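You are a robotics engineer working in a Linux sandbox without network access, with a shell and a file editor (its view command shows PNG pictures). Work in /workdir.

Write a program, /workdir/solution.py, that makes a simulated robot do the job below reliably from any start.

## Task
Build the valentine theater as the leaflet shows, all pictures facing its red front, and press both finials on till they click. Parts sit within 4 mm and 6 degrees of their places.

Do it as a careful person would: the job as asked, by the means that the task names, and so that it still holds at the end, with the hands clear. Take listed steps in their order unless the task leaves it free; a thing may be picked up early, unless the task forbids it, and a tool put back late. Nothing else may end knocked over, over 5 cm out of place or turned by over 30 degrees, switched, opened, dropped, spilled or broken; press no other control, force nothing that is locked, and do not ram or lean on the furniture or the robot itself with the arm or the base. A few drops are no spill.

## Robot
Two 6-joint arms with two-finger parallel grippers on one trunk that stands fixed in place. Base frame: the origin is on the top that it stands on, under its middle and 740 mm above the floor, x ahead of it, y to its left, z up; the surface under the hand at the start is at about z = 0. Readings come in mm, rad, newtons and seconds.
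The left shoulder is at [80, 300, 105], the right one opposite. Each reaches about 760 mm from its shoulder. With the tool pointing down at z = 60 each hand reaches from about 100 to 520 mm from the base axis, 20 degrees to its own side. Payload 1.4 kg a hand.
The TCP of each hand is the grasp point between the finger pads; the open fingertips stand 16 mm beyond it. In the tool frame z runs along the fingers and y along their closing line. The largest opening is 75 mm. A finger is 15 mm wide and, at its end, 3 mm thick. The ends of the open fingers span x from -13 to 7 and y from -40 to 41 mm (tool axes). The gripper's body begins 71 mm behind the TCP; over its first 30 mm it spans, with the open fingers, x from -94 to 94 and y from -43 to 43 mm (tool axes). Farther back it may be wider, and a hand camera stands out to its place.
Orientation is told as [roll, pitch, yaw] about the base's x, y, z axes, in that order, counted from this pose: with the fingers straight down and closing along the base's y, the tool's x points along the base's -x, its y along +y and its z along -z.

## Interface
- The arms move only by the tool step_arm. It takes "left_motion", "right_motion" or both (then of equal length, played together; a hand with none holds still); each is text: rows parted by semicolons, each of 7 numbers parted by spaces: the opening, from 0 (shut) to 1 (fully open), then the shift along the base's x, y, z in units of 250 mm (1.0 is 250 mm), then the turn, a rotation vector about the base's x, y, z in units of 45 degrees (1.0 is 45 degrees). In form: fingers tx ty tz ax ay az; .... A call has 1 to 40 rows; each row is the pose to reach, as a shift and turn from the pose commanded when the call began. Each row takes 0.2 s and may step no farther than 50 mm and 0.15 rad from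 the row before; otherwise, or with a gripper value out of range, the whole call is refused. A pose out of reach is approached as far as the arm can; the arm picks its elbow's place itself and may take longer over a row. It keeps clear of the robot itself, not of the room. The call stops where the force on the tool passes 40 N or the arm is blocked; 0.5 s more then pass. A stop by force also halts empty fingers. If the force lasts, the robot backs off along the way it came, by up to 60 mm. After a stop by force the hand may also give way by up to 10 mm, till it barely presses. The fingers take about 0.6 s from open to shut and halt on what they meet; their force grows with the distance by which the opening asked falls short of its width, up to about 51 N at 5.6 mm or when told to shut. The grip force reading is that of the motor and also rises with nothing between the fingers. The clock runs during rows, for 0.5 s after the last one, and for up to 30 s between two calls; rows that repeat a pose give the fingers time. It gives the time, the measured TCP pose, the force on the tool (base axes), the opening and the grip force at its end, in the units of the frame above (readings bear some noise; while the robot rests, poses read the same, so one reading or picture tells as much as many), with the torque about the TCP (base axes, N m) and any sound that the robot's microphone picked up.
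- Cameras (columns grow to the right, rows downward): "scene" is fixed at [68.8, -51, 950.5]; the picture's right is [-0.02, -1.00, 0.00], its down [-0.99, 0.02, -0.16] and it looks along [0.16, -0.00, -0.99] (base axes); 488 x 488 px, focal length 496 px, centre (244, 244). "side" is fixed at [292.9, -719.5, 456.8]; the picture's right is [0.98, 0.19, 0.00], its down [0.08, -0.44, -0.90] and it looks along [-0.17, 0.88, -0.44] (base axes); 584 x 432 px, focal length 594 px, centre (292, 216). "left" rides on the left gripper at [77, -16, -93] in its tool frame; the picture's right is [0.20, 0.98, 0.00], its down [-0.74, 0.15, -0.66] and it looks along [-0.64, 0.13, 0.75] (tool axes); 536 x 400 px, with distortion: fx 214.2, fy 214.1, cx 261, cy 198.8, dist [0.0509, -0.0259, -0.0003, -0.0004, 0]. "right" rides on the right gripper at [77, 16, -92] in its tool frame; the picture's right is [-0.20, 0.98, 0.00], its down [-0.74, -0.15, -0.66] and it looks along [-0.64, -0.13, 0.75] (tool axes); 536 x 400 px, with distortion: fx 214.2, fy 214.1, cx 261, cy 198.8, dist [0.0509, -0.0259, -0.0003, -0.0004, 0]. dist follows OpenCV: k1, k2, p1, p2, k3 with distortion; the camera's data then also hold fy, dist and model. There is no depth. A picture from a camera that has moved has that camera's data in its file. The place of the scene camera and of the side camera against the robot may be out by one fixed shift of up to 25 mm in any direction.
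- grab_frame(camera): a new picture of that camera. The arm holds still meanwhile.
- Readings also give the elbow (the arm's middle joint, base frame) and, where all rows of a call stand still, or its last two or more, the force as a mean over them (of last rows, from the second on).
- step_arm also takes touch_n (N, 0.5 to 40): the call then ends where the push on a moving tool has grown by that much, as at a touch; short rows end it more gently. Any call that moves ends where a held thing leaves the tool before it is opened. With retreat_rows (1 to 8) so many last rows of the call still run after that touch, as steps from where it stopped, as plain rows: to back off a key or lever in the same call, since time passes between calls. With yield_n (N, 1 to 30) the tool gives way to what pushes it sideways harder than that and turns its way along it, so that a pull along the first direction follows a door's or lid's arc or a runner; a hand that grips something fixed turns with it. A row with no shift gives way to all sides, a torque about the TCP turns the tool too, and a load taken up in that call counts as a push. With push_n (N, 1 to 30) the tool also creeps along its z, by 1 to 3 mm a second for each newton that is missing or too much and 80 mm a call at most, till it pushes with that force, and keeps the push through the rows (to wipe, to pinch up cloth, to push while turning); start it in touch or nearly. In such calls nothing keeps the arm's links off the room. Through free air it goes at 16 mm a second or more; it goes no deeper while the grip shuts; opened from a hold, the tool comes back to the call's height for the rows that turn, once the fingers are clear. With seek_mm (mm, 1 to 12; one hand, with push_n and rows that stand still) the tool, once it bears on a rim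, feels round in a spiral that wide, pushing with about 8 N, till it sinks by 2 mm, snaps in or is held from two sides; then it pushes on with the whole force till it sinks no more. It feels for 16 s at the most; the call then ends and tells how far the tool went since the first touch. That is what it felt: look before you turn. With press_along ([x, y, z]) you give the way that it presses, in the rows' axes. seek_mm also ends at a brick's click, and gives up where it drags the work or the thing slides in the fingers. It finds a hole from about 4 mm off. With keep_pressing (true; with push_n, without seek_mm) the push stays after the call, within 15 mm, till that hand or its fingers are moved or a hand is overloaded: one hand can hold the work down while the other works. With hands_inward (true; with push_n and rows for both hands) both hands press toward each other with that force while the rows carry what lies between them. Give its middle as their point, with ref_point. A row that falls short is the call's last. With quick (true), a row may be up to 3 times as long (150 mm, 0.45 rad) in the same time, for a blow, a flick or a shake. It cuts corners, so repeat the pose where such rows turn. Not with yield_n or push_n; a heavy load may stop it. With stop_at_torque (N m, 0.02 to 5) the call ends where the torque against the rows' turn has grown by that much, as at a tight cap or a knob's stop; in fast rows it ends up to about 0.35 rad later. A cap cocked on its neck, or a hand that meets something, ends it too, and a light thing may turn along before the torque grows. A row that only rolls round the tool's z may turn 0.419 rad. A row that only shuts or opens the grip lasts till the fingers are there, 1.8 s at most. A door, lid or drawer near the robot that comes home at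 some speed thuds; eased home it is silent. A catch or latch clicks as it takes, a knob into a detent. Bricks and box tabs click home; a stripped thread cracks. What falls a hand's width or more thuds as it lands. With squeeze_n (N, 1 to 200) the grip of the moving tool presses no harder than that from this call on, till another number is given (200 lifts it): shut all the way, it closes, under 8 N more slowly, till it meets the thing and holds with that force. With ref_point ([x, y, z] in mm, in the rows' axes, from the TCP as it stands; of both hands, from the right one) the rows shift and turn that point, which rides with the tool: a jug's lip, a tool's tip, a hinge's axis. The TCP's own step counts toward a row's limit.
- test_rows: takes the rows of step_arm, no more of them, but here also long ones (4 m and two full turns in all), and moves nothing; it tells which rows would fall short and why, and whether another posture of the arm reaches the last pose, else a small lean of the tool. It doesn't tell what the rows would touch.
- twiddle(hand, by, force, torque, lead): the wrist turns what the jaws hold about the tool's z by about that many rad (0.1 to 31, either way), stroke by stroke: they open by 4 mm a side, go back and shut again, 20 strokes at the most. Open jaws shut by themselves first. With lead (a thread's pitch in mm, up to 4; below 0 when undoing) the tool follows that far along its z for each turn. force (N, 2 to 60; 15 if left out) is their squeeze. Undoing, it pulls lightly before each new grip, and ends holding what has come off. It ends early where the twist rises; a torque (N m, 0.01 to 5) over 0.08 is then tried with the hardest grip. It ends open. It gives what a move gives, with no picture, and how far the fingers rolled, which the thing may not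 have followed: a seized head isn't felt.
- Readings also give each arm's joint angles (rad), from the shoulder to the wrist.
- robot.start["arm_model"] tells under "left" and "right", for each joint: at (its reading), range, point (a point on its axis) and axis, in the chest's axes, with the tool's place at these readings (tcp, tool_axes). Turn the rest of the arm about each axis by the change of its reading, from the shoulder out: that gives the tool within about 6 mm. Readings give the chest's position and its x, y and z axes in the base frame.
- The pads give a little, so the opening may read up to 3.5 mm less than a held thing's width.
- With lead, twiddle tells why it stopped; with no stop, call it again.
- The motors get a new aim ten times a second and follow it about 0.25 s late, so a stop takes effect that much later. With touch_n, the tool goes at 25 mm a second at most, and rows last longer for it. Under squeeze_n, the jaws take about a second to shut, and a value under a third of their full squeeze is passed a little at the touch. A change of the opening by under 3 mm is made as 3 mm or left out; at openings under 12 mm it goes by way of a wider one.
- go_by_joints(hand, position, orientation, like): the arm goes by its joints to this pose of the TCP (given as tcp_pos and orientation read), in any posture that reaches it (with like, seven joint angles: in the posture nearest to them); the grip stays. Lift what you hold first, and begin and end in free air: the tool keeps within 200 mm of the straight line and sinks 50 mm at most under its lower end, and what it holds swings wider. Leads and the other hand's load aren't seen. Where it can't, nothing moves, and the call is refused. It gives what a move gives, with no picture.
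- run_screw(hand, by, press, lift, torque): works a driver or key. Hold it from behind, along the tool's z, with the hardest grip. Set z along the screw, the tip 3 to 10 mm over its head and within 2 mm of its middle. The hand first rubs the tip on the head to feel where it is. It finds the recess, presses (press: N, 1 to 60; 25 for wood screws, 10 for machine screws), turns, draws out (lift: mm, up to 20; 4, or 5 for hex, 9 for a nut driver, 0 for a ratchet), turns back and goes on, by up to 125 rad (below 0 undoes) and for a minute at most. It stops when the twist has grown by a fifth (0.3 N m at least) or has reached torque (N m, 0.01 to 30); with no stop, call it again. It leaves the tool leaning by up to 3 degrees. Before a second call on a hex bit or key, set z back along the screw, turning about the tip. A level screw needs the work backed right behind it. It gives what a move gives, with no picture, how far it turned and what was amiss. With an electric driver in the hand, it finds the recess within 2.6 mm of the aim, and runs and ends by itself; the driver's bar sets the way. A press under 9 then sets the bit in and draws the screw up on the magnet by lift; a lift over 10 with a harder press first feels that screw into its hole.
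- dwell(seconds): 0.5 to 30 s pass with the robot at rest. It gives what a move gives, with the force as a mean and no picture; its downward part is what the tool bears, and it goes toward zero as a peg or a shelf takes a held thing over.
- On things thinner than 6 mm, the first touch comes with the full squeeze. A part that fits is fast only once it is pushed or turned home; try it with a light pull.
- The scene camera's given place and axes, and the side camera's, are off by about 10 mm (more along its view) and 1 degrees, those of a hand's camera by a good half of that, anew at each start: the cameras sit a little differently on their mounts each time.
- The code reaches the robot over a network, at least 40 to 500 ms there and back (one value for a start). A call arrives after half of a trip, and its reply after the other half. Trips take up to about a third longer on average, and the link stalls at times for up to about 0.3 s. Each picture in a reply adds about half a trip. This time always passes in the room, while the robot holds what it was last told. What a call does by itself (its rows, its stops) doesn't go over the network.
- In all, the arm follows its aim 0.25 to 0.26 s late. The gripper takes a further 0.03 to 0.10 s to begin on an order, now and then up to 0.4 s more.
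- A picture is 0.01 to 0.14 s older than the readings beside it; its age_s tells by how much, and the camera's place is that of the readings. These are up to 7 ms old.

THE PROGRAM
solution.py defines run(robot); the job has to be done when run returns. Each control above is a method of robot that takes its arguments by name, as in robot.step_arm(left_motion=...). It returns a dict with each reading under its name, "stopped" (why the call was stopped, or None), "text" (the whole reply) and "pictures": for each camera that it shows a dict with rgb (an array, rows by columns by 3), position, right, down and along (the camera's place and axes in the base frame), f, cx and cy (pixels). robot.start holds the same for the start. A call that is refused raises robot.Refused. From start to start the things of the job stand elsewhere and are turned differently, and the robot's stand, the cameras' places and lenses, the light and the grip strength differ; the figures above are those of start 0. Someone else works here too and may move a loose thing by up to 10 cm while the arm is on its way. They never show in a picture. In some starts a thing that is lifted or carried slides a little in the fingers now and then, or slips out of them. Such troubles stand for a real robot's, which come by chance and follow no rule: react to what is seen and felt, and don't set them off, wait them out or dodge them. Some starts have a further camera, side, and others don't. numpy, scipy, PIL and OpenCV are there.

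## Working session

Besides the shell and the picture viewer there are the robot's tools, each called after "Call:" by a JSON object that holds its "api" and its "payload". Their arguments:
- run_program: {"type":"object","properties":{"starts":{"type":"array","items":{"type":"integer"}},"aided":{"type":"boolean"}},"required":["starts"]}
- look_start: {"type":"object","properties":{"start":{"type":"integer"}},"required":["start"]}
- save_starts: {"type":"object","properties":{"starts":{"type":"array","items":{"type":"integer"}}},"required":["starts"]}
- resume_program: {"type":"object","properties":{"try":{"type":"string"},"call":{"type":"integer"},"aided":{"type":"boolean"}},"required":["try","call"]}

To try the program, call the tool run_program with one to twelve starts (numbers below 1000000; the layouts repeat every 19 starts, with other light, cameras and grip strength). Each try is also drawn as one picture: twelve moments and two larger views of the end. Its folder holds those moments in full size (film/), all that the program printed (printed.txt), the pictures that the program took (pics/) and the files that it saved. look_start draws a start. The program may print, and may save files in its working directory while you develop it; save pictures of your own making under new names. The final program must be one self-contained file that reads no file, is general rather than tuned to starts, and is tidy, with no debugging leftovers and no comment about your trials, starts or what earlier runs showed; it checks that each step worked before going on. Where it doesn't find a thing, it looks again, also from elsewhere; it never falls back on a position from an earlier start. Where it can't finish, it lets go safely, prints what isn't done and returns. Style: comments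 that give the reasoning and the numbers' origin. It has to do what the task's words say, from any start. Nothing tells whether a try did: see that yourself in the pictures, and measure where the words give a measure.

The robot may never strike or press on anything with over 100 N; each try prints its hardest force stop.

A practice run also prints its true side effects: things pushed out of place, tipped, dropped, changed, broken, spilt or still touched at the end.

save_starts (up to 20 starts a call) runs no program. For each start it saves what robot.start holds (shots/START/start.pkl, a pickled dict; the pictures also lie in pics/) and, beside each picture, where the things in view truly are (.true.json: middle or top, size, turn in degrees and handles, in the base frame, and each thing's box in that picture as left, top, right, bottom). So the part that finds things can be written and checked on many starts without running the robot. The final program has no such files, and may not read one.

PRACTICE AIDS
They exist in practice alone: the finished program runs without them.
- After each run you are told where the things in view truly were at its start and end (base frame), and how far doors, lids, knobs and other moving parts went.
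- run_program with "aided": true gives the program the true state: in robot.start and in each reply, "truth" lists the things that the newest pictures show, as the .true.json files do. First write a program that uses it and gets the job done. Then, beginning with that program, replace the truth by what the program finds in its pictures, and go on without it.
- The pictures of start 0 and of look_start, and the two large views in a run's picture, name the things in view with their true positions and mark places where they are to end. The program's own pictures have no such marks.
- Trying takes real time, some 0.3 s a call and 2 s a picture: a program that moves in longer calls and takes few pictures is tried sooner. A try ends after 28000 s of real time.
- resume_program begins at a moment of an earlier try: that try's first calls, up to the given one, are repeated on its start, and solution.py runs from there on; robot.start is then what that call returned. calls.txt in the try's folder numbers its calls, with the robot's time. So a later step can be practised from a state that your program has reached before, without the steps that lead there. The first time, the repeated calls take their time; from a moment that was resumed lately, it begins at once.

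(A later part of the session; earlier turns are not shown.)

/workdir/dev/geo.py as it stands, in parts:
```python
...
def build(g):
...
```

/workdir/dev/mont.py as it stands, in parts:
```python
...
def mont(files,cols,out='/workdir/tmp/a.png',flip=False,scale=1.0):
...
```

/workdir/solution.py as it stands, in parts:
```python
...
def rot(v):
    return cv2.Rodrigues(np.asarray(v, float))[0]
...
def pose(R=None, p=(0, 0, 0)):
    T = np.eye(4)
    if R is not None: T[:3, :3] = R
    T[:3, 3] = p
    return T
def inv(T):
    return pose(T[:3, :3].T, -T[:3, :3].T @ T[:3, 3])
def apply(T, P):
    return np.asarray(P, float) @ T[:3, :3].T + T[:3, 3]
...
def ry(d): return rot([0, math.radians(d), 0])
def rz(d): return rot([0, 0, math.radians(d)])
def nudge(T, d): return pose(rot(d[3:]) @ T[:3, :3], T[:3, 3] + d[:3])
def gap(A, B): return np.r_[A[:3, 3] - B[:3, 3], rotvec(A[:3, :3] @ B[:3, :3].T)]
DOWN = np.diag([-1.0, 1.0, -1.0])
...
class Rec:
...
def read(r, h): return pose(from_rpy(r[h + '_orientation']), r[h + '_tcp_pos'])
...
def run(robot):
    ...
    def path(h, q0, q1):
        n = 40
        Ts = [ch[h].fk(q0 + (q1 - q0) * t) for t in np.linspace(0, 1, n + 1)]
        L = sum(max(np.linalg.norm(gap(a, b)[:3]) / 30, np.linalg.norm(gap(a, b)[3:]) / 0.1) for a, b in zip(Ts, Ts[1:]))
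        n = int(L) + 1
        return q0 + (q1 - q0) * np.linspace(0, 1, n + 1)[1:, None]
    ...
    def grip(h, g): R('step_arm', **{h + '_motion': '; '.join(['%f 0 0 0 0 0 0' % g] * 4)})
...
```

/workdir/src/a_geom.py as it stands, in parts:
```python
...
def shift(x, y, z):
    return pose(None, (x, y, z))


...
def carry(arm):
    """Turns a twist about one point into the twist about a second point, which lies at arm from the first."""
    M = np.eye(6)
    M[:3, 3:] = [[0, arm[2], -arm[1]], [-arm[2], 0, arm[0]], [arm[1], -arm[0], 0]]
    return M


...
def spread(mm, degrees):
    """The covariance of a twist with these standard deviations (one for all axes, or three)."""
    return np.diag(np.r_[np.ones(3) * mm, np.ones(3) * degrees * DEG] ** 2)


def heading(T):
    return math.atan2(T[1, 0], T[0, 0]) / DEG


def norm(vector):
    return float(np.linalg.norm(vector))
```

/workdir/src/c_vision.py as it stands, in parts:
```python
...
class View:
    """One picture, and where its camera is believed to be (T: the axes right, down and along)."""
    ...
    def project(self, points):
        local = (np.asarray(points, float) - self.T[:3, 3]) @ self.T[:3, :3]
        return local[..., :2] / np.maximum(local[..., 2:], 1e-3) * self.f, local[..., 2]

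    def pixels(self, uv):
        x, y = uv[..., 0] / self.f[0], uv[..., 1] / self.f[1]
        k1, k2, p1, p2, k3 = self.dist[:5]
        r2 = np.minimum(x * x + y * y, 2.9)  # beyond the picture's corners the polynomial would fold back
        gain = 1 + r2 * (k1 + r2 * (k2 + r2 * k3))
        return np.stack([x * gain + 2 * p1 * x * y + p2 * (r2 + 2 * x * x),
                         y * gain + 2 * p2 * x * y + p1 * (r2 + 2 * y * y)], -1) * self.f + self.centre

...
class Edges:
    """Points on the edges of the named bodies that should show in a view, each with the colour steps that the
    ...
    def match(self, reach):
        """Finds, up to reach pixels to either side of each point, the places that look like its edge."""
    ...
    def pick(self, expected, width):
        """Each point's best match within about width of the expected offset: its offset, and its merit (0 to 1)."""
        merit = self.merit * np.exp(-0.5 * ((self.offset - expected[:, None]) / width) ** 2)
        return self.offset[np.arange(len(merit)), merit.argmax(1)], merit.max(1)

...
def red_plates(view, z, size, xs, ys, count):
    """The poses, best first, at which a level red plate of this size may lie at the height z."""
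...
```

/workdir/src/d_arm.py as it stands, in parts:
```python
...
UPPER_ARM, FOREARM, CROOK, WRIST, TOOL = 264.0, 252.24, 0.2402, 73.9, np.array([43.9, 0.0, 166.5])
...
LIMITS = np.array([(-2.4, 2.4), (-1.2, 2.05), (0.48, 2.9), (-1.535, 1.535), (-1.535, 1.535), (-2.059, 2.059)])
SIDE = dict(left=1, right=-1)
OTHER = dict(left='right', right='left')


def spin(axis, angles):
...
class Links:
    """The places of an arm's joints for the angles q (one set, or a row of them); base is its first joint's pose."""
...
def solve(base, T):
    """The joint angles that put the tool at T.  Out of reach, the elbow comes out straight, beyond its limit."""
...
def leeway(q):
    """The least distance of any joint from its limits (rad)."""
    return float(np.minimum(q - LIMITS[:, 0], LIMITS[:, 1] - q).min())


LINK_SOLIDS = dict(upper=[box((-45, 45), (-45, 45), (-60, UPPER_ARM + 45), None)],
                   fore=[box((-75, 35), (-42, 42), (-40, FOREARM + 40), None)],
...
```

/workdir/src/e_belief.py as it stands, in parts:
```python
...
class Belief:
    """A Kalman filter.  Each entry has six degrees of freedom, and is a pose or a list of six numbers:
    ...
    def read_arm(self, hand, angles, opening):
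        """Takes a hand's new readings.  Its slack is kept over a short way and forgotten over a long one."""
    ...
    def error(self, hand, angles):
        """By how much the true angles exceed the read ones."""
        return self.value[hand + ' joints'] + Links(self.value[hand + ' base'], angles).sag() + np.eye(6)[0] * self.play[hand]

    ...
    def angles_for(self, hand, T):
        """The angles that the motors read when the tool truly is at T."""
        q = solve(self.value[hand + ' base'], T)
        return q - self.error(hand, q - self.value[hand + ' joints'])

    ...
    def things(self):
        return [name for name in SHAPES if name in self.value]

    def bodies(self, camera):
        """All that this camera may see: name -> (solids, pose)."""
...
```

```bash
cd /workdir && cat dev/exp2.py dev/mont.py dev/dbg.py && cat shots/0/pics/*scene.true.json | head -c 5000; ls shots/0/pics runs/004_start12 runs/004_start12/pics | head -50
```

```text
class Rec:
    def __init__(s, robot): s.r = robot; s.log = [('start', {}, robot.start)]; s.last = robot.start
    def __call__(s, name, **kw):
        r = getattr(s.r, name)(**kw)
        s.log.append((name, kw, r))
        if 'left_tcp_pos' in r: s.last = r
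        for k in r:
            if 'reach' in k or 'sound' in k or (k == 'stopped' and r[k]): print(len(s.log) - 1, k, r[k])
        return r
    def save(s): pickle.dump(s.log, open('log.pkl', 'wb'))
def read(r, h): return pose(from_rpy(r[h + '_orientation']), r[h + '_tcp_pos'])
HS = np.array([[0, y, 5, 14] for y in (-40, 40)] + [[-12, y, -25, 28] for y in (-45, 45)] + [[-25, y, -55, 35] for y in (-48, 48)] +
              [[x, y, -88, 30] for x in (-70, -35, 0) for y in (-35, 0, 35)] + [[-44, 0, z, 42] for z in (-120, -160)] +
              [[80, 0, -95, 36], [40, 0, -115, 25], [0, 0, -130, 25]], float)
def spheres(c, Q):
    sh, el, wr, ce, R4, R, p = c.links(Q)
    P = [p[:, None] + np.einsum('nij,kj->nki', R, HS[:, :3])]
    P += [(el + (wr - el) * t)[:, None] for t in (0, .25, .5, .75, 1)] + [(wr + (ce - wr) * .5)[:, None], (ce - 40 * R4[..., 0])[:, None]]
    return np.concatenate(P, 1), np.r_[HS[:, 3], [50] * 5, 48, 45]
def run(robot):
    np.set_printoptions(precision=2, suppress=True, linewidth=150)
    R = Rec(robot); rng = np.random.default_rng(1)
    tr = {t['name']: t for t in robot.start['truth']}
    TB = pose(rz(tr['theater board']['yaw'] + 90), tr['theater board']['centre'][:2] + [0])
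    boxes = [(TB @ pose(None, c), np.array(h)) for c, h in [((0, 0, -5), (900, 900, 32)), ((72, 190, 73), (62, 48, 73)), ((50, -195, 57), (82, 62, 57)),
             ((-100, -200, 40), (40, 90, 42)), ((0, 437, 0), (160, 100, 60)), ((450, 0, 0), (50, 900, 900)), ((-345, 0, 0), (50, 60, 900))]]
    boxes.append((TB @ pose(ry(-54.2), (168, 0, 0)) @ pose(None, (162, 0, -40)), np.array([165, 215, 40])))
    ch = {h: Chain(None, h) for h in ('left', 'right')}
    cmd = {h: read(robot.start, h) for h in ch}
    def clear(h, Q):
        P, r = spheres(ch[h], np.atleast_2d(Q)); best = 1e9
        for T, hs in boxes:
            best = min(best, (np.linalg.norm(np.maximum(np.abs(apply(inv(T), P)) - hs, 0), axis=-1) - r).min())
        o = 'left' if h == 'right' else 'right'
        P2, r2 = spheres(ch[o], ch[o].ik(cmd[o])[None])
        return min(best, (np.linalg.norm(P[:, :, None] - P2[0], axis=-1) - r[:, None] - r2).min() - 15)
    def path(h, q0, q1):
        n = 40
        Ts = [ch[h].fk(q0 + (q1 - q0) * t) for t in np.linspace(0, 1, n + 1)]
        L = sum(max(np.linalg.norm(gap(a, b)[:3]) / 30, np.linalg.norm(gap(a, b)[3:]) / 0.1) for a, b in zip(Ts, Ts[1:]))
        n = int(L) + 1
        return q0 + (q1 - q0) * np.linspace(0, 1, n + 1)[1:, None]
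    def play(h, Q, g=1):
        for i in range(0, len(Q), 40):
            Ts = [ch[h].fk(q) for q in Q[i:i + 40]]
            r = R('step_arm', **{h + '_motion': '; '.join(' '.join('%.5f' % v for v in [g, *(gap(T, cmd[h]) / ([250] * 3 + [math.pi / 4] * 3))]) for T in Ts)})
            cmd[h] = Ts[-1]
            if r['stopped'] or any('reach' in k for k in r): cmd[h] = read(r, h)
        return r
    def mv(h, T, g=1): return play(h, path(h, ch[h].ik(cmd[h]), ch[h].ik(T)), g)
    def grip(h, g): R('step_arm', **{h + '_motion': '; '.join(['%f 0 0 0 0 0 0' % g] * 4)})
    try:
        for h, s in (('right', -1), ('left', 1)):
            mv(h, pose(ry(-20) @ DOWN, cmd[h][:3, 3] + [0, 0, 70]))
            mv(h, pose(ry(-45) @ DOWN, [370, 330 * s, 300]))
            mv(h, pose(rz(35 * s) @ ry(-15) @ DOWN, [370, 560 * s, 170]))
            for g in (1, 0.66, 0.33, 0, 1):
                grip(h, g); R('grab_frame', camera=h)
            mv(h, pose(ry(-45) @ DOWN, [300, 330 * s, 300]))
        for roll in (0, 90, -90):
            mv('right', pose(rz(45) @ ry(-90) @ DOWN @ rz(roll), [380, 20, 330])); R('grab_frame', camera='scene')
        mv('right', pose(ry(-45) @ DOWN, [300, -330, 300]))
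        for h, s in (('right', -1), ('left', 1)):
            o = 0
            while o < 32:
                aim = apply(TB, [rng.uniform(-90, 70), rng.uniform(-170, 220) if o % 2 else rng.uniform(-60, 60), 30])
                Rt = rz(rng.uniform(-20, 110) * -s) @ ry(-rng.uniform(-15, 50)) @ rx(rng.normal() * 8) @ DOWN
                along = Rt @ [-0.2, 0, 0.98]
                T = pose(Rt, aim - along * rng.uniform(150, 300) - Rt @ [77, 0, -93])
                q = ch[h].ik(T)
                if ch[h].margin(q) < 0.05: continue
                Q = path(h, ch[h].ik(cmd[h]), q)
                if clear(h, q) < 18 or clear(h, Q) < 14: continue
                play(h, Q, 0.1 if o % 3 == 0 else 1); R('grab_frame', camera=h); o += 1
            for k in range(200):
                q = ch[h].ik(pose(ry(-45) @ DOWN, [300, 330 * s, 300])); via = q + rng.normal(size=6) * 0.3 * (k > 0)
                Q = np.r_[path(h, ch[h].ik(cmd[h]), via), path(h, via, q)]
                if ch[h].margin(via) > 0.05 and clear(h, Q) > 14: play(h, Q); break
            R('grab_frame', camera='scene')
    finally:
        R.save()
import sys,cv2,numpy as np
def mont(files,cols,out='/workdir/tmp/a.png',flip=False,scale=1.0):
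    ims=[]
    for f in files:
        im=cv2.imread(f) if isinstance(f,str) else f
        if flip: im=im[::-1,::-1].copy()
        im=cv2.resize(im,None,fx=scale,fy=scale,interpolation=cv2.INTER_CUBIC if scale>1 else cv2.INTER_AREA)
        if isinstance(f,str): cv2.putText(im,f.split('/')[-1][:-4],(5,18),0,0.6,(0,255,255),2)
        ims.append(im)
    H=max(i.shape[0] for i in ims);W=max(i.shape[1] for i in ims)
    ims=[cv2.copyMakeBorder(i,0,H-i.shape[0],0,W-i.shape[1],0) for i in ims]
    while len(ims)%cols: ims.append(ims[0]*0)
    cv2.imwrite(out,np.vstack([np.hstack(ims[i:i+cols]) for i in range(0,len(ims),cols)]))
if __name__=='__main__':
    mont(sys.argv[4:],int(sys.argv[1]),flip=int(sys.argv[2]),scale=float(sys.argv[3]))
exec(open('/workdir/dev/kin.py').read()); exec(open('/workdir/dev/vis.py').read()); exec(open('/workdir/dev/geo.py').read())
from mont import mont
np.set_printoptions(precision=2, suppress=True, linewidth=170)
def draw(view, E, s=2, res=True):
    im = cv2.resize(view.rgb[:, :, ::-1], None, fx=s, fy=s, interpolation=cv2.INTER_CUBIC)
    if res:
        d, m = E.pick(np.zeros(len(E.uv)), 1.5)
    for i, p in enumerate((view.distort(E.uv) + 0.5) * s - 0.5):
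        good = (not res) or (m[i] > 0.15 and abs(d[i]) < 1)
        cv2.circle(im, tuple(int(v * 16) for v in p), 14, (0, 255, 0) if good else (0, 0, 255), -1, cv2.LINE_AA, 4)
    return im
def fitcam(view, bodies, names, sig=(6, 0.05), rng=np.random.default_rng(0)):
    T0 = view.T.copy()
    cov = np.diag([sig[0] ** 2] * 3 + [sig[1] ** 2] * 3)
    x = np.zeros(6)
    for it, (reach, sc) in enumerate([(40, 1), (14, 0.3), (4, 0), (3, 0)]):
        E = Edges(view, bodies, names)
        if len(E.uv) < 20: return None, None
        E.match(reach)
        Jm = -E.twist_rows(view.T[:3, 3])
        dx = search(E, Jm, np.zeros(6), cov * sc ** 2, rng) if sc else np.zeros(6)
        for width in (2, 1.4, 1, 0.8, 0.7):
            d, m = E.pick(Jm @ dx, width)
            H = (Jm.T * m) @ Jm / 1.0 + np.linalg.inv(cov)
            dx = np.linalg.solve(H, (Jm.T * m) @ d / 1.0 - np.linalg.inv(cov) @ x)
        x += dx
        view.T = nudge(view.T, dx)
    E = Edges(view, bodies, names); E.match(3)
    return E, np.linalg.inv(H)
{"time_s": 0.0, "things": [{"name": "grooved side wall", "centre": [367.0, 140.0, 76.0], "size": [13.0, 124.0, 140.0], "yaw": -90.0, "tilt": 0, "foot_top_z": [6.0, 146.0], "box": [134, 120, 155, 204]}, {"name": "grooved side wall", "centre": [367.0, 220.0, 76.0], "size": [13.0, 124.0, 140.0], "yaw": -90.0, "tilt": 0, "foot_top_z": [6.0, 146.0], "box": [87, 121, 115, 206]}, {"name": "red scenery card", "centre": [343.0, -205.0, 60.0], "size": [124.0, 3.0, 108.0], "yaw": -90.0, "tilt": 3, "foot_top_z": [6.0, 114.0], "box": [294, 161, 369, 180]}, {"name": "pink scenery card", "centre": [267.0, -205.0, 60.0], "size": [124.0, 3.0, 108.0], "yaw": -90.0, "tilt": 3, "foot_top_z": [6.0, 114.0], "box": [296, 203, 372, 217]}, {"name": "green scenery card", "centre": [419.0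, -205.0, 60.0], "size": [124.0, 3.0, 108.0], "yaw": -90.0, "tilt": 3, "foot_top_z": [6.0, 114.0], "box": [292, 121, 361, 144]}, {"name": "yellow scenery card", "centre": [305.0, -205.0, 60.0], "size": [124.0, 3.0, 108.0], "yaw": -90.0, "tilt": 3, "foot_top_z": [6.0, 114.0], "box": [295, 182, 371, 198]}, {"name": "blue scenery card", "centre": [384.0, -205.0, 60.0], "size": [124.0, 3.0, 108.0], "yaw": -90.0, "tilt": 0, "foot_top_z": [6.0, 114.0], "box": [293, 138, 367, 162]}, {"name": "theater roof", "centre": [207.0, 190.0, 17.0], "size": [160.0, 132.0, 21.0], "yaw": -90.0, "tilt": 0, "foot_top_z": [6.0, 27.0], "box": [84, 219, 168, 289]}, {"name": "gold heart crest", "centre": [195.0, -272.0, 35.0], "size": [50.0, 3.0, 58.0], "yaw": -90.0, "tilt": 0, "foot_top_z": [6.0, 65.0], "box": [356, 246, 383, 252]}, {"name": "cat actor figure", "centre": [195.0, -198.0, 43.0], "size": [25.0, 3.0, 75.0], "yaw": -90.0, "tilt": 0, "foot_top_z": [6.0, 81.0], "box": [320, 246, 338, 253]}, {"name": "gold finial", "centre": [236.0, -154.0, 16.0], "size": [21.0, 21.0, 34.0], "yaw": 153.0, "tilt": 84, "foot_top_z": [0.0, 31.0], "box": [293, 226, 312, 238]}, {"name": "gold finial", "centre": [153.0, -138.0, 16.0], "size": [21.0, 21.0, 34.0], "yaw": 109.0, "tilt": 83, "foot_top_z": [0.0, 31.0], "box": [291, 266, 302, 284]}, {"name": "tea towel", "centre": [293.0, 427.0, 22.0], "corners": [[155.0, 387.0, 16.0], [166.0, 343.0, 1.0], [440.0, 449.0, 12.0], [401.0, 500.0, 1.0]], "top_z": 55.0, "own_corners": [[429.0, 441.0, 1.0], [309.0, 489.0, 1.0], [166.0, 343.0, 1.0], [273.0, 480.0, 30.0]], "lies_open": 0.2, "box": [0, 146, 48, 281]}, {"name": "theater stage", "centre": [293.0, -10.0, 16.0], "size": [164.0, 168.0, 20.0], "yaw": -90.0, "tilt": 0, "foot_top_z": [6.0, 26.0], "box": [184, 162, 272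, 251]}, {"name": "theater board", "centre": [295.0, -10.0, 10.0], "size": [600.0, 320.0, 19.0], "yaw": -90.0, "tilt": 0, "foot_top_z": [0.0, 19.0], "box": [75, 125, 386, 293]}, {"name": "theater leaflet", "centre": [560.0, -10.0, 133.0], "size": [420.0, 193.0, 265.0], "yaw": -90.0, "tilt": 0, "foot_top_z": [0.0, 265.0], "box": [89, 0, 345, 130]}]}runs/004_start12:
calls.txt
film
film.png
log.pkl
pics
printed.txt
solution.py

runs/004_start12/pics:
000_left.json
000_left.png
000_right.json
000_right.png
000_scene.json
000_scene.png
000_side.json
000_side.png
006_right.json
006_right.png
008_right.json
008_right.png
011_right.json
011_right.png
013_right.json
013_right.png
015_right.json
015_right.png
023_left.json
023_left.png
025_left.json
025_left.png
028_left.json
028_left.png
030_left.json
030_left.png
032_left.json
032_left.png
036_scene.json
036_scene.png
038_scene.json
038_scene.png
041_scene.json
041_scene.png
045_right.json
045_right.png
048_right.json
048_right.png
050_right.json
050_right.png
```

View /workdir/start0/pics/000_scene.png

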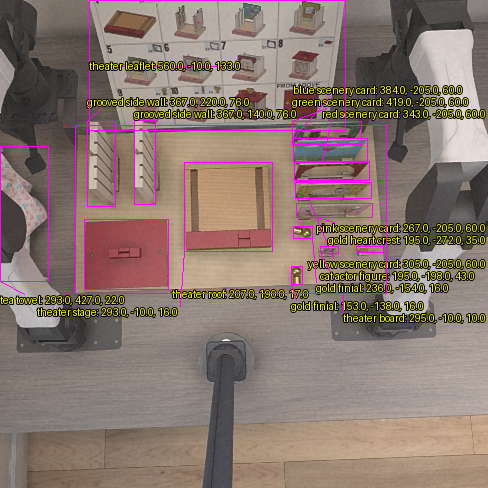

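View /workdir/start0/pics/000_side.png

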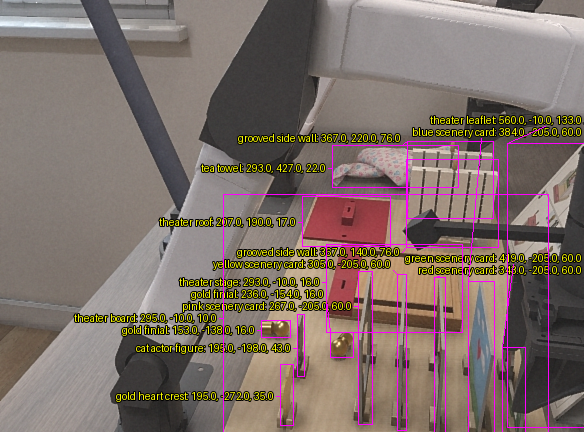

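```bash
cd /workdir
python3 - <<'E'
import pickle,numpy as np
for k in range(19):
    s=pickle.load(open(f'shots/{k}/start.pkl','rb'))
    print(k,s['chest position'],s['left_tcp_pos'],s['right_tcp_pos'],s['right_orientation'],list(s['pictures']), s['pictures']['scene']['position'], s['pictures']['scene']['rgb'].shape, round(s['pictures']['scene']['f']))
print(s.keys()); print(s['pictures']['left'].keys())
L=pickle.load(open('runs/004_start12/log.pkl','rb'))
print(L[44][2]['text']); print(L[45][2]['text'], {k:v for k,v in L[45][2]['pictures']['right'].items() if k!='rgb'})
E
```

```text
0 [0.1, 0.0, 105.0] [398.9, 298.2, 126.4] [397.9, -297.7, 130.8] [0.003, 0.0, -0.002] ['scene', 'right', 'left', 'side'] [ 68.8 -51.  950.5] (488, 488, 3) 496
1 [-0.1, 0.1, 104.9] [397.9, 297.6, 137.6] [398.4, -298.1, 130.9] [0.003, -0.002, 0.008] ['scene', 'right', 'left', 'side'] [  94.2 -148.1  956.9] (488, 488, 3) 514
2 [-0.0, 0.0, 105.1] [399.6, 297.9, 112.9] [306.6, -298.4, 130.8] [0.003, 0.0, -0.002] ['scene', 'right', 'left', 'side'] [ 180.4  304.8 1035.7] (488, 488, 3) 536
3 [-0.0, -0.0, 105.1] [398.5, 297.7, 131.3] [306.4, -298.0, 130.6] [0.002, 0.002, -0.002] ['scene', 'right', 'left', 'side'] [ 90.5  47.  947.9] (488, 488, 3) 574
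4 [-0.0, -0.1, 105.0] [398.7, 298.0, 131.4] [398.4, -297.8, 130.8] [0.003, -0.002, -0.002] ['scene', 'right', 'left', 'side'] [ 97.4  42.6 996.3] (488, 488, 3) 527
5 [0.1, -0.2, 105.0] [396.8, 297.7, 132.1] [397.8, -298.1, 130.9] [0.003, 0.0, -0.003] ['scene', 'right', 'left', 'side'] [ 82.9 -14.1 979.8] (488, 488, 3) 550
6 [-0.2, -0.1, 105.0] [397.9, 297.5, 137.1] [398.3, -297.9, 130.8] [0.001, 0.0, -0.002] ['scene', 'right', 'left', 'side'] [ 89.2  45.1 968.1] (488, 488, 3) 443
7 [-0.0, 0.1, 105.0] [397.2, 297.6, 132.3] [398.5, -298.7, 130.8] [0.003, -0.002, 0.011] ['scene', 'right', 'left', 'side'] [ 91.  -27.7 970.5] (488, 488, 3) 571
8 [-0.2, -0.2, 105.0] [398.9, 298.1, 130.8] [379.8, -408.0, 130.7] [0.002, -0.005, -0.003] ['scene', 'right', 'left', 'side'] [ -24.3  283.2 1250.9] (488, 488, 3) 670
9 [-0.1, 0.1, 104.8] [398.6, 298.1, 124.4] [398.9, -298.2, 131.0] [0.004, -0.003, -0.004] ['scene', 'right', 'left', 'side'] [ 79.   46.1 935.6] (488, 488, 3) 586
10 [0.1, -0.2, 105.1] [397.7, 297.9, 131.4] [398.0, -297.7, 130.8] [0.004, 0.0, -0.001] ['scene', 'right', 'left', 'side'] [ 67.6 190.3 911.3] (488, 488, 3) 483
11 [-0.0, -0.1, 105.0] [398.4, 297.8, 134.5] [398.7, -297.6, 130.8] [0.002, -0.004, -0.007] ['scene', 'right', 'left', 'side'] [  50.9 -139.   932.3] (488, 488, 3) 519
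12 [0.0, -0.0, 105.1] [398.2, 297.8, 133.1] [399.2, -298.4, 130.7] [0.002, -0.005, -0.002] ['scene', 'right', 'left', 'side'] [120.3  -7.5 945.4] (488, 488, 3) 575
13 [-0.2, 0.1, 105.0] [397.7, 297.8, 134.9] [397.1, -298.0, 131.6] [0.003, 0.004, -0.003] ['scene', 'right', 'left', 'side'] [ 16.3  54.  937.3] (488, 488, 3) 503
14 [-0.1, -0.0, 105.0] [398.6, 298.0, 132.8] [397.2, -297.3, 131.4] [0.005, 0.004, -0.004] ['scene', 'right', 'left', 'side'] [-20.2 -79.2 920.6] (488, 488, 3) 544
15 [0.1, -0.1, 104.9] [399.4, 297.8, 119.4] [399.3, -297.6, 130.5] [0.004, -0.005, -0.002] ['scene', 'right', 'left', 'side'] [ 25.6 -44.5 920.1] (488, 488, 3) 557
16 [-0.0, 0.1, 105.2] [397.6, 297.8, 131.4] [398.6, -297.8, 130.7] [0.004, -0.002, -0.002] ['scene', 'right', 'left', 'side'] [-34.9   7.  926. ] (488, 488, 3) 606
17 [-0.0, -0.1, 105.0] [396.8, 297.8, 132.1] [398.6, -298.2, 130.8] [0.001, -0.004, -0.011] ['scene', 'right', 'left', 'side'] [117.2 101.3 940.1] (488, 488, 3) 502
18 [0.0, 0.2, 104.9] [398.7, 297.5, 132.1] [397.2, -297.8, 131.5] [0.004, 0.003, -0.003] ['scene', 'right', 'left', 'side'] [  2.7  34.1 935.8] (488, 488, 3) 550
dict_keys(['stopped', 'text', 'time', 'left_tcp_pos', 'left_orientation', 'left_ft_force', 'left_torque', 'left_gripper_width', 'left_grasp_force', 'left_joint angles', 'left_elbow', 'right_tcp_pos', 'right_orientation', 'right_ft_force', 'right_torque', 'right_gripper_width', 'right_grasp_force', 'right_joint angles', 'right_elbow', 'chest position', 'chest axes', 'pictures', 'arm_model'])
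dict_keys(['position', 'right', 'down', 'along', 'f', 'cx', 'cy', 'fy', 'dist', 'model', 'age_s', 'rgb'])
time: 71.9
left_tcp_pos: [299.1, 329.8, 299.5]
left_orientation: [0.002, -0.782, 0.005]
left_ft_force: [-0.3, -0.1, -0.7]
left_torque: [0.0, 0.06, -0.03]
left_gripper_width: 74.5
left_grasp_force: 0.1
left_joint angles: [-0.188, -0.442, 0.0, 1.578, 1.232, 1.442, -0.131]
left_elbow: [-31.2, 283.0, 344.1]
right_tcp_pos: [379.2, -7.3, 156.2]
right_orientation: [0.061, -0.225, 0.499]
right_ft_force: [-0.5, -0.1, -1.3]
right_torque: [0.0, 0.01, 0.01]
right_gripper_width: 74.5
right_grasp_force: 0.0
right_joint angles: [0.716, 0.661, 0.0, 0.798, 1.449, 1.559, 0.211]
right_elbow: [198.0, -180.0, 313.0]
right joints allow a turn about the tool's z of: [1.92, -2.269]
chest position: [0.0, -0.0, 105.1]
chest axes: [[1.0, 0.0, 0.0], [0.0, 1.0, 0.0], [0.0, 0.0, 1.0]]
taken {'position': array([289.2, -44.3, 230.6]), 'right': array([-0.306 ,  0.946 ,  0.1076]), 'down': array([0.6003, 0.1041, 0.7929]), 'along': array([ 0.7389,  0.3072, -0.5997]), 'f': 214.2, 'cx': 261.0, 'cy': 198.8, 'fy': 214.1, 'dist': array([ 0.0509, -0.0259, -0.0003, -0.0004,  0.    ]), 'model': 'radial', 'age_s': 0.044}
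```

```bash
cd /workdir && python3 - <<'E'
import re
p='src/d_arm.py'; s=open(p).read()
s=s[:s.index("LINK_SOLIDS = dict")]+'''LINK_BOXES = dict(upper=((-45, 45), (-45, 45), (-60, UPPER_ARM + 45)), fore=((-75, 35), (-42, 42), (-40, FOREARM + 40)),
                  last=((-85, 36), (-36, 36), (-36, WRIST + 36)))
LINK_SOLIDS = {link: [box(*ranges, None)] for link, ranges in LINK_BOXES.items()}
'''
s=s.replace("OTHER = dict(left='right', right='left')\n","OTHER = dict(left='right', right='left')\nFIRST_JOINT = {hand: shift(60, 300 * side, 105) for hand, side in SIDE.items()}  # in the robot's base frame\n")
open(p,'w').write(s)
E
cat > src/f_space.py <<'E'

# ---------------------------------------------------------------- keeping clear

REACH = np.array([400, 400, 350, 220, 170, 100])  # about how many mm of the hand a radian of each joint moves


def hand_balls(hand, opening):
    """Balls (x, y, z, radius) that cover a hand, in its tool frame."""
    finger = np.c_[FINGER_CLOUD + (0, opening / 2, 0), np.zeros(len(FINGER_CLOUD))]
    return np.r_[finger, finger * (1, -1, 1, 1), PALM_BALLS, [(80, -16 * SIDE[hand], -110, 27)]]


def hand_boxes(hand, opening):
    """Boxes that cover a hand, in its tool frame."""
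    cuts = (15.5, 5, -5, -14, -23, -32, -42, -52, -62)
    back, outer = (np.interp(-np.array(cuts[1:]), -FINGER[:, 0], FINGER[:, k]) for k in (1, 4))
    y = -16 * SIDE[hand]
    return [((x, 7), (-w - opening / 2, w + opening / 2), (z1, z0)) for x, w, z0, z1 in zip(back, outer, cuts, cuts[1:])] + [
        ((-95, 8), (-48, 48), (-92, -59)), ((-95, -10), (-33, 33), (-205, -92)), ((-10, 60), (-25, 25), (-136, -104)),
        ((56, 104), (y - 24, y + 24), (-134, -86))]


class Blocks:
    """A set of boxes, each given as (pose, ranges)."""

    def __init__(self, boxes):
        ranges = np.array([ranges for _, ranges in boxes], float)
        self.axes = np.concatenate([T[:3, :3] for T, _ in boxes], 1).astype(np.float32)
        self.middles = (np.array([T[:3, 3] @ T[:3, :3] for T, _ in boxes]) + ranges.mean(2)).ravel().astype(np.float32)
        self.halves = (np.diff(ranges).ravel() / 2).astype(np.float32)

    def distance(self, points):
        """From each point to the nearest box."""
        out = np.maximum(np.abs(points.reshape(-1, 3).astype(np.float32) @ self.axes - self.middles) - self.halves, 0) ** 2
        return np.sqrt((out[:, 0::3] + out[:, 1::3] + out[:, 2::3]).min(1)).reshape(points.shape[:-1])


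class Space:
    """The room that one arm has, with this opening and with the load (points in the tool frame) in its hand.
    Things named in without are left out, and so is the other arm if it is named there."""

    def __init__(self, belief, hand, opening, load=None, without=(), more=()):
        self.belief, self.hand, self.base = belief, hand, belief.value[hand + ' base']
        self.balls = hand_balls(hand, opening)
        if load is not None:
            self.balls = np.r_[self.balls, np.c_[load, np.zeros(len(load))]]
        other = OTHER[hand]
        boxes = [(belief.pose(name), ranges) for name in belief.things() for ranges in SHAPES[name].boxes
                 if name not in without and belief.holder.get(name) != hand]
        boxes += [belief.mast, (belief.value[other + ' base'], ((-65, 65), (-65, 65), (-105, 50))), *more]
        if other not in without:
            links = belief.links(other)
            boxes += [(belief.tool(other), ranges) for ranges in hand_boxes(other, belief.opening[other])]
            boxes += [(pose(getattr(links, link), start), LINK_BOXES[link])
                      for link, start in (('upper', links.shoulder), ('fore', links.elbow), ('last', links.wrist))]
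        self.blocks = Blocks(boxes)
        self.own = Blocks([(np.eye(4), LINK_BOXES['upper'])]), Blocks([(self.base, ((-65, 65), (-65, 65), (-105, 50)))])

    def clearance(self, Q):
        """The least distance to anything, for each row of true joint angles."""
        L = Links(self.base, np.atleast_2d(Q))
        hand = L.tcp[:, None] + self.balls[:, :3] @ L.R.transpose(0, 2, 1)
        arm = np.stack([L.knuckle, L.knuckle - 55 * L.last[..., 0], (L.shoulder + L.elbow) / 2]
                       + [L.elbow + (L.wrist - L.elbow) * share for share in (0, 0.25, 0.5, 0.75, 1)], 1)
        near = np.minimum.reduce([self.blocks.distance(hand), self.own[1].distance(hand),
                                  self.own[0].distance((hand - L.shoulder[:, None]) @ L.upper)])
        return np.minimum((near - self.balls[:, 3]).min(1), self.blocks.distance(arm).min(1) - 48)

    def rating(self, tools):
        """How well the arm can take these tool poses: the least leeway of its joints, and the least clearance."""
        Q = np.array([solve(self.base, T) for T in tools])
        free = min(leeway(q - self.belief.value[self.hand + ' joints']) for q in Q)
        return free, float(self.clearance(Q).min()) if free > 0 else 0.0

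    def route(self, start, goal, margin=16.0):
        """Joint angles (as read) to go through from start to goal, or None.  Two trees grow toward each other.
        Near either end, where the hand is among things, it is enough not to come closer than it is there."""
        offset = self.belief.error(self.hand, goal) / 2 + self.belief.error(self.hand, start) / 2
        ends, rng = np.array([start, goal]), self.belief.rng
        least = 0.75 * self.clearance(ends + offset)

        def free(a, b):
            """How far from a to b the way is clear, as a share."""
            shares = np.linspace(0, 1, 2 + int(norm((b - a) * REACH) / 9))[1:]
            for k in range(0, len(shares), 12):
                Q = a + (b - a) * shares[k:k + 12, None]
                needed = np.minimum(margin, (least + 0.1 * np.linalg.norm((Q[:, None] - ends) * REACH, axis=2)).min(1))
                bad = np.flatnonzero(self.clearance(Q + offset) < needed)
                if len(bad):
                    return max(0, k + bad[0] - 1) / len(shares)
            return 1.0

        def grow(tree, toward):
            nearest = min(tree, key=lambda way: norm((way[-1] - toward) * REACH))
            share = free(nearest[-1], toward)
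            if share > 0:
                tree.append(nearest + [nearest[-1] + (toward - nearest[-1]) * share])
            return share

        trees = [[start]], [[goal]]
        way = [start, goal] if free(start, goal) == 1 else None
        for k in range(0 if way else 600):
            first, second = trees[k % 2], trees[1 - k % 2]
            near = first[rng.integers(len(first))][-1]
            if k % 3 == 0:  # upward is where there most often is room
                toward = solve(self.base, nudge(Links(self.base, near).tool(), np.r_[rng.normal((0, 0, 90), 40), rng.normal(0, 0.15, 3)]))
            else:
                toward = near + (second[0][0] - near) * rng.uniform(0, 0.6) + rng.normal(size=6) * rng.uniform(0.05, 0.5)
            if grow(first, np.clip(toward, LIMITS[:, 0] + 0.04, LIMITS[:, 1] - 0.04)) > 0 and grow(second, first[-1][-1]) == 1:
                way = trees[0][-1] + trees[1][-1][-2::-1]
                break
        if way is None:
            return None
        short = [way.pop(0)]
        while way:
            k = next(k for k in range(len(way) - 1, -1, -1) if k == 0 or free(short[-1], way[k]) == 1)
            short, way = short + [way[k]], way[k + 1:]
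        return short
E
cat > src/g_hands.py <<'E'

# ---------------------------------------------------------------- moving and looking

class Trouble(Exception):
    """A step didn't work."""


ROW = np.r_[[250.0] * 3, [45 * DEG] * 3]  # the units of step_arm's rows
OPEN = 75.0


class Hands:
    """Moves the hands to true poses in the board's frame, and keeps the belief up to date."""

    def __init__(self, robot, belief):
        self.robot, self.belief = robot, belief
        self.reading, self.reply = {}, None
        self.note(robot.start)
        self.aim = dict(self.reading)  # what the next call's rows count from, in the terms of the readings
        self.grip = {hand: belief.opening[hand] for hand in SIDE}

    def note(self, reply):
        self.reply = reply
        for hand in SIDE:
            R = Rotation.from_euler('xyz', reply[hand + '_orientation']).as_matrix() @ DOWN
            self.reading[hand] = pose(R, reply[hand + '_tcp_pos'])
            self.belief.read_arm(hand, solve(FIRST_JOINT[hand], self.reading[hand]), reply[hand + '_gripper_width'])

    def play(self, hand, aims, **options):
        """Commands these poses, one a row.  Tells whether all rows were run."""
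        for k in range(0, len(aims), 40):
            rows = [(self.grip[hand] / OPEN, *gap(T, self.aim[hand]) / ROW) for T in aims[k:k + 40]]
            text = '; '.join(' '.join(f'{v:.5f}' for v in row) for row in rows)
            self.note(self.robot.step_arm(**{hand + '_motion': text}, **options))
            self.aim[hand] = aims[k:k + 40][-1]
            if self.reply['stopped'] or any('out of reach' in key for key in self.reply):
                self.aim[hand] = self.reading[hand]
                return False
        return True

    def as_read(self, hand, T):
        """What the readings say when the tool truly is at T."""
        return Links(FIRST_JOINT[hand], self.belief.angles_for(hand, nudge(T, -self.belief.value[hand + ' slack']))).tool()

    def line(self, hand, tools, step=6.0):
        """Aims along straight lines from the present aim through these true poses, about step mm a row."""
        aims = [self.aim[hand]]
        for T in tools:
            start = aims[-1]
            twist = gap(self.as_read(hand, T), start)
            count = 1 + int(max(norm(twist[:3]), 300 * norm(twist[3:])) / step)
            aims += [nudge(start, twist * (k + 1) / count) for k in range(count)]
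        return aims[1:]

    def slide(self, hand, *tools, step=6.0, **options):
        """Goes straight through free air.  The arm comes to rest a little off its aim; counting the next rows
        from where it is, not from that aim, makes up for it."""
        done = self.play(hand, self.line(hand, tools, step), **options)
        self.aim[hand] = self.reading[hand]
        if not done:
            raise Trouble(f'the {hand} hand was stopped: {self.reply["stopped"] or "out of reach"}')

    def settle(self, hand, T, mm=0.4, degrees=0.3, tries=4):
        """Works the tool to T against the joints' friction."""
        for _ in range(tries):
            off = gap(T, self.belief.tool(hand))
            if norm(off[:3]) < mm and norm(off[3:]) < degrees * DEG:
                break
            self.slide(hand, T)

    def space(self, hand, **more):
        """The room for this hand as it is now, with what it holds."""
        held = [apply(self.belief.value[part], SHAPES[part].cloud) for part, holder in self.belief.holder.items() if holder == hand]
        return Space(self.belief, hand, self.belief.opening[hand], held[0] if held else None, **more)

    def travel(self, hand, T, **more):
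        """Goes round whatever is in the way."""
        way = self.space(hand, **more).route(self.belief.angles[hand], self.belief.angles_for(hand, T))
        if way is None:
            raise Trouble(f'no free way for the {hand} hand')
        aims = []
        for a, b in zip(way, way[1:]):
            # Each stretch starts and ends slowly, so that the arm, which trails its aim, cuts no corner.
            L = Links(FIRST_JOINT[hand], np.linspace(a, b, 21))
            length = max(np.linalg.norm(np.diff(L.tcp, axis=0), axis=1).max() / 42, np.linalg.norm(np.diff(L.R, axis=0), axis=(1, 2)).max() / 0.185)
            count = int(20 * length * math.pi / 2) + 2
            aims += [Links(FIRST_JOINT[hand], a + (b - a) * (1 - math.cos(math.pi * (k + 1) / count)) / 2).tool() for k in range(count)]
        done = self.play(hand, aims)
        self.aim[hand] = self.reading[hand]
        if not done:
            raise Trouble(f'the {hand} hand was stopped on its way: {self.reply["stopped"] or "out of reach"}')

    def fingers(self, hand, opening, **options):
        self.grip[hand] = opening
        self.play(hand, [self.aim[hand]] * 3, **options)
        return self.belief.opening[hand]

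    def view(self, camera):
        picture = self.robot.grab_frame(camera=camera)['pictures'][camera]
        return View(camera + ' camera', picture)
E
cat > src/h_survey.py <<'E'

# ---------------------------------------------------------------- finding the kit

def packed():
    """Where the kit's board holds each thing, with the doubt of that.  The holders leave the cards room to
    lean, and the walls room to shift; the roof and the finials are loose, and are searched for."""
    upright = spread((1.5, 1.5, 0.2), (0.3, 1.0, 0.5))
    kit = dict(board=(np.eye(4), spread(0, 0)), room=(np.eye(4), spread(0, 0)), leaflet=(LEAFLET, spread(0, 0)),
               stage=(np.eye(4), spread((1, 1, 0.1), (0.03, 0.03, 0.3))),
               wall_a=(shift(72, 150, BOARD_TOP), spread((1.5, 0.8, 0.2), (0.5, 0.2, 0.5))),
               wall_b=(shift(72, 230, BOARD_TOP), spread((1.5, 0.8, 0.2), (0.5, 0.2, 0.5))),
               cat=(shift(-100, -188, BOARD_TOP), upright), heart=(shift(-100, -262, BOARD_TOP), upright))
    for colour, x in RACK.items():
        kit[colour] = pose(ry(-1.5), (x, -195, BOARD_TOP)), spread((0.6, 1.5, 0.2), (0.2, 2.0, 0.3))
    return kit


def find_board(belief, start):
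    """Lays the kit's model over the scene camera's first picture.  The stage's red front (33 x 164) tells
    roughly where it is; of several red patches the one is taken at which the rest of the kit fits, too."""
    view = View('scene camera', start['pictures']['scene'])
    told, best = view.T, None
    for front in red_plates(view, STAGE_TOP, (33, 164), (40, 620), (-480, 480), 4):
        view.T = told
        for name, (T, cov) in packed().items():
            belief.set(name, T, cov)
        board = front @ shift(69, 0, 0)
        # Tilting this camera about the board changes its picture little, shifting it much.
        T = inv(board) @ told
        belief.set('scene camera', T, carry(T[:3, 3]) @ spread((5, 5, 20), (1.2, 1.2, 2.5)) @ carry(T[:3, 3]).T)
        fit = belief.see([view], names=['board', 'stage', 'wall_a', 'wall_b', *CARDS])['scene camera']
        if best is None or fit[0] > best[0]:
            best = fit[0], dict(belief.value), belief.cov.copy()
        if fit[0] > 0.45:
            break
    if best is None or best[0] < 0.25:
        raise Trouble('the theater kit is not in sight')
    _, belief.value, belief.cov = best
    # The camera's told tilt is off by about a degree, which is worse than knowing that the table is level.
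    T = belief.value['scene camera']
    R = rz(heading(T @ inv(told)))
    origin = pose(R, (*(T[:3, 3] - R @ told[:3, 3])[:2], 0))
    foot, head = apply(origin, (-50, 0, 0)), T[:3, 3]
    up = (head - foot) / norm(head - foot)
    belief.mast = pose(rot(np.cross((0, 0, 1), up)), foot), ((-50, 50), (-50, 50), (0, norm(head - foot)))
    # The figures below are the means and spreads of the arms' errors, as fitted to many camera poses.
    for hand in SIDE:
        belief.set(hand + ' base', origin @ FIRST_JOINT[hand] @ pose(rot((0, -0.02, 0)), (0, 0, -1.6)),
                   spread((16, 16, 2), (0.25, 0.3, 1.3)))
        belief.set(hand + ' joints', (0, 0.008, -0.004, 0, 0, 0.014), np.diag(np.array([0.001, 0.007, 0.007, 0.033, 0.02, 0.016]) ** 2))
        belief.set(hand + ' slack', np.zeros(6), SLACK)
        tool = pose(Rotation.from_euler('xyz', start[hand + '_orientation']).as_matrix() @ DOWN, start[hand + '_tcp_pos'])
        mount = inv(tool) @ View(hand, start['pictures'][hand]).T
        belief.set(hand + ' camera', shift(-3, 0, 4) @ mount, spread(7, 0.9))
    return origin
E
cat > dev/build.py <<'E'
import sys,glob
def source(extra=()):
    return ''.join(open(f).read() for f in sorted(glob.glob('/workdir/src/[a-z]_*.py')))+''.join('\n\n'+open(f).read() for f in extra)
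if __name__=='__main__':
    open('/workdir/solution.py','w').write(source(sys.argv[1:]))
E
cat > dev/lib.py <<'E'
import sys,pickle,time,json,glob,copy,os
sys.path.insert(0,'/workdir/dev')
for _f in sorted(glob.glob('/workdir/src/[a-z]_*.py')): exec(compile(open(_f).read(),_f,'exec'))
from mont import mont
np.set_printoptions(precision=2, suppress=True, linewidth=170)
def overlay(belief, view, names=None, s=2, crop=None):
    view.T = belief.pose(view.name)
    E = Edges(view, belief.bodies(view.name), names or belief.things(), spacing=5.0)
    im = cv2.resize(np.clip(view.image[:, :, ::-1] * 128, 0, 255).astype(np.uint8), None, fx=s, fy=s, interpolation=cv2.INTER_CUBIC)
    if len(E.uv):
        E.match(3); d, m = E.pick(np.zeros(len(E.uv)), 1.5)
        for i, p in enumerate((view.pixels(E.uv) + 0.5) * s - 0.5):
            good = m[i] > 0.15 and abs(d[i]) < 1
            cv2.circle(im, tuple(int(v * 16) for v in p), 14, (0, 255, 0) if good else (0, 0, 255), -1, cv2.LINE_AA, 4)
    if crop is not None:
        c = (view.pixels(view.project(np.array(crop[0], float))[0]) * s).astype(int); r = int(crop[1] * s)
        im = cv2.getRectSubPix(im, (2 * r, 2 * r), (float(c[0]), float(c[1])))
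    return im[::-1, ::-1].copy() if view.name.split()[0] in SIDE else im
def truth_board(k):
    t = {x['name']: x for x in json.load(open(glob.glob(f'/workdir/shots/{k}/pics/*scene.true.json')[0]))['things']}['theater board']
    return pose(rz(t['yaw'] + 90), t['centre'][:2] + [0])
E
cat > dev/t10.py <<'E'
exec(open('/workdir/dev/lib.py').read())
ims=[]
for k in range(19):
    st=pickle.load(open(f'/workdir/shots/{k}/start.pkl','rb'))
    b=Belief(); t=time.time()
    o=find_board(b,st)
    v=View('scene camera',st['pictures']['scene'])
    t=time.time()-t
    e=gap(inv(o),truth_board(k))
    f=copy.deepcopy(b).see([v],names=['board', 'stage', 'wall_a', 'wall_b', *CARDS])
    print(k,'%.1fs'%t,e[:3],e[3:]/DEG,{n:round(x[0],2) for n,x in f.items()})
    if k in(0,2,8,16): ims.append(overlay(b,v,s=1.5))
mont(ims,2)
E
python3 dev/t10.py
```

```text
Traceback (most recent call last):
  File "/workdir/dev/t10.py", line 10, in <module>
    f=copy.deepcopy(b).see([v],names=['board', 'stage', 'wall_a', 'wall_b', *CARDS])
  File "/workdir/src/e_belief.py", line 173, in see
    before, total = self.value, self.catch(views, names, unsure)
                                ~~~~~~~~~~^^^^^^^^^^^^^^^^^^^^^^
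  File "/workdir/src/e_belief.py", line 148, in catch
    E, J = self.edges(view, names)
           ~~~~~~~~~~^^^^^^^^^^^^^
  File "/workdir/src/e_belief.py", line 116, in edges
    bodies = self.bodies(view.name)
  File "/workdir/src/e_belief.py", line 105, in bodies
    links, tool = self.links(hand), self.tool(hand)
                  ~~~~~~~~~~^^^^^^
  File "/workdir/src/e_belief.py", line 50, in links
    return Links(self.value[hand + ' base'], self.angles[hand] + self.error(hand, self.angles[hand]))
                                             ~~~~~~~~~~~^^^^^^
KeyError: 'left'
```

```bash
cd /workdir && cat >> dev/lib.py <<'E'
class Dummy:
    def __init__(s, start): s.start = start
E
sed -i 's/b=Belief(); t=time.time()/b=Belief(); H=Hands(Dummy(st),b); t=time.time()/' dev/t10.py && python3 dev/t10.py
```

```text
0 0.4s [  1.55 -12.77   0.  ] [0.   0.   0.95] {'board': 0.62, 'stage': 0.79, 'wall_a': 0.58, 'wall_b': 0.63, 'blue': 0.65, 'yellow': 0.63, 'green': 0.76, 'pink': 0.48, 'curtain': 0.57, 'scene camera': 0.65}
1 0.3s [-11.83   2.63   0.  ] [ 0.    0.   -0.15] {'board': 0.56, 'stage': 0.75, 'wall_a': 0.66, 'wall_b': 0.59, 'blue': 0.67, 'yellow': 0.65, 'green': 0.78, 'pink': 0.57, 'curtain': 0.55, 'scene camera': 0.64}
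2 0.3s [7.03 4.42 0.  ] [ 0.    0.   -0.02] {'board': 0.53, 'stage': 0.74, 'wall_a': 0.64, 'wall_b': 0.71, 'blue': 0.62, 'yellow': 0.61, 'green': 0.68, 'pink': 0.53, 'curtain': 0.55, 'scene camera': 0.61}
3 0.4s [2.65 3.7  0.  ] [ 0.    0.   -0.33] {'board': 0.67, 'stage': 0.77, 'wall_a': 0.61, 'wall_b': 0.64, 'blue': 0.63, 'yellow': 0.73, 'green': 0.74, 'pink': 0.51, 'curtain': 0.65, 'scene camera': 0.68}
4 0.4s [ -5.13 -17.92   0.  ] [ 0.    0.   -0.67] {'board': 0.59, 'stage': 0.72, 'wall_a': 0.52, 'wall_b': 0.34, 'blue': 0.6, 'yellow': 0.62, 'green': 0.76, 'pink': 0.5, 'curtain': 0.52, 'scene camera': 0.6}
5 0.4s [ -1.71 -10.49   0.  ] [0.   0.   0.14] {'board': 0.63, 'stage': 0.74, 'wall_a': 0.53, 'wall_b': 0.0, 'blue': 0.72, 'yellow': 0.63, 'green': 0.76, 'pink': 0.54, 'curtain': 0.57, 'scene camera': 0.66}
6 0.3s [-17.48  -5.84   0.  ] [ 0.    0.   -0.26] {'board': 0.56, 'stage': 0.71, 'wall_a': 0.52, 'wall_b': 0.54, 'blue': 0.48, 'yellow': 0.6, 'green': 0.51, 'pink': 0.48, 'curtain': 0.58, 'scene camera': 0.59}
7 0.3s [ 5.27 -0.89  0.  ] [0.   0.   0.04] {'board': 0.61, 'stage': 0.78, 'wall_a': 0.63, 'wall_b': 0.58, 'blue': 0.66, 'yellow': 0.66, 'green': 0.71, 'pink': 0.51, 'curtain': 0.62, 'scene camera': 0.65}
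8 0.4s [-0.64  7.38  0.  ] [ 0.    0.   -0.06] {'board': 0.62, 'stage': 0.83, 'wall_a': 0.57, 'wall_b': 0.57, 'blue': 0.58, 'yellow': 0.65, 'green': 0.74, 'pink': 0.46, 'curtain': 0.68, 'scene camera': 0.67}
9 0.4s [-10.71 -10.63   0.  ] [ 0.    0.   -0.31] {'board': 0.69, 'stage': 0.83, 'wall_a': 0.57, 'wall_b': 0.42, 'blue': 0.7, 'yellow': 0.72, 'green': 0.79, 'pink': 0.52, 'curtain': 0.67, 'scene camera': 0.68}
10 0.4s [-2.67 -5.69  0.  ] [0.   0.   0.27] {'board': 0.59, 'stage': 0.77, 'wall_a': 0.57, 'wall_b': 0.3, 'blue': 0.51, 'yellow': 0.65, 'green': 0.78, 'pink': 0.46, 'curtain': 0.67, 'scene camera': 0.62}
11 0.3s [-17.    -3.25   0.  ] [0.   0.   0.19] {'board': 0.63, 'stage': 0.78, 'wall_a': 0.59, 'wall_b': 0.59, 'blue': 0.6, 'yellow': 0.6, 'green': 0.61, 'pink': 0.57, 'curtain': 0.61, 'scene camera': 0.65}
12 0.3s [ -4.79 -10.83   0.  ] [ 0.    0.   -0.63] {'board': 0.66, 'stage': 0.75, 'wall_a': 0.63, 'wall_b': 0.53, 'blue': 0.64, 'yellow': 0.71, 'green': 0.83, 'pink': 0.54, 'curtain': 0.63, 'scene camera': 0.67}
13 0.3s [-7.41 11.97  0.  ] [0.   0.   0.08] {'board': 0.61, 'stage': 0.75, 'wall_a': 0.47, 'wall_b': 0.59, 'blue': 0.58, 'yellow': 0.61, 'green': 0.68, 'pink': 0.54, 'curtain': 0.64, 'scene camera': 0.62}
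14 0.3s [-4.51 -9.1   0.  ] [ 0.    0.   -0.22] {'board': 0.64, 'stage': 0.81, 'wall_a': 0.6, 'wall_b': 0.58, 'blue': 0.58, 'yellow': 0.64, 'green': 0.67, 'pink': 0.63, 'curtain': 0.72, 'scene camera': 0.68}
15 0.3s [ 1.84 -3.29  0.  ] [ 0.    0.   -0.63] {'board': 0.65, 'stage': 0.78, 'wall_a': 0.66, 'wall_b': 0.56, 'blue': 0.6, 'yellow': 0.71, 'green': 0.7, 'pink': 0.61, 'curtain': 0.72, 'scene camera': 0.68}
16 0.4s [-21.4   13.94   0.  ] [0.   0.   0.42] {'board': 0.64, 'stage': 0.8, 'wall_a': 0.56, 'wall_b': 0.67, 'blue': 0.65, 'yellow': 0.58, 'green': 0.66, 'pink': 0.61, 'curtain': 0.76, 'scene camera': 0.67}
17 0.3s [-16.36   0.49   0.  ] [ 0.    0.   -0.57] {'board': 0.61, 'stage': 0.74, 'wall_a': 0.49, 'wall_b': 0.45, 'blue': 0.6, 'yellow': 0.66, 'green': 0.76, 'pink': 0.46, 'curtain': 0.56, 'scene camera': 0.61}
18 0.3s [1.96 1.58 0.  ] [0.   0.   0.18] {'board': 0.62, 'stage': 0.79, 'wall_a': 0.48, 'wall_b': 0.59, 'blue': 0.6, 'yellow': 0.6, 'green': 0.7, 'pink': 0.53, 'curtain': 0.67, 'scene camera': 0.63}
```

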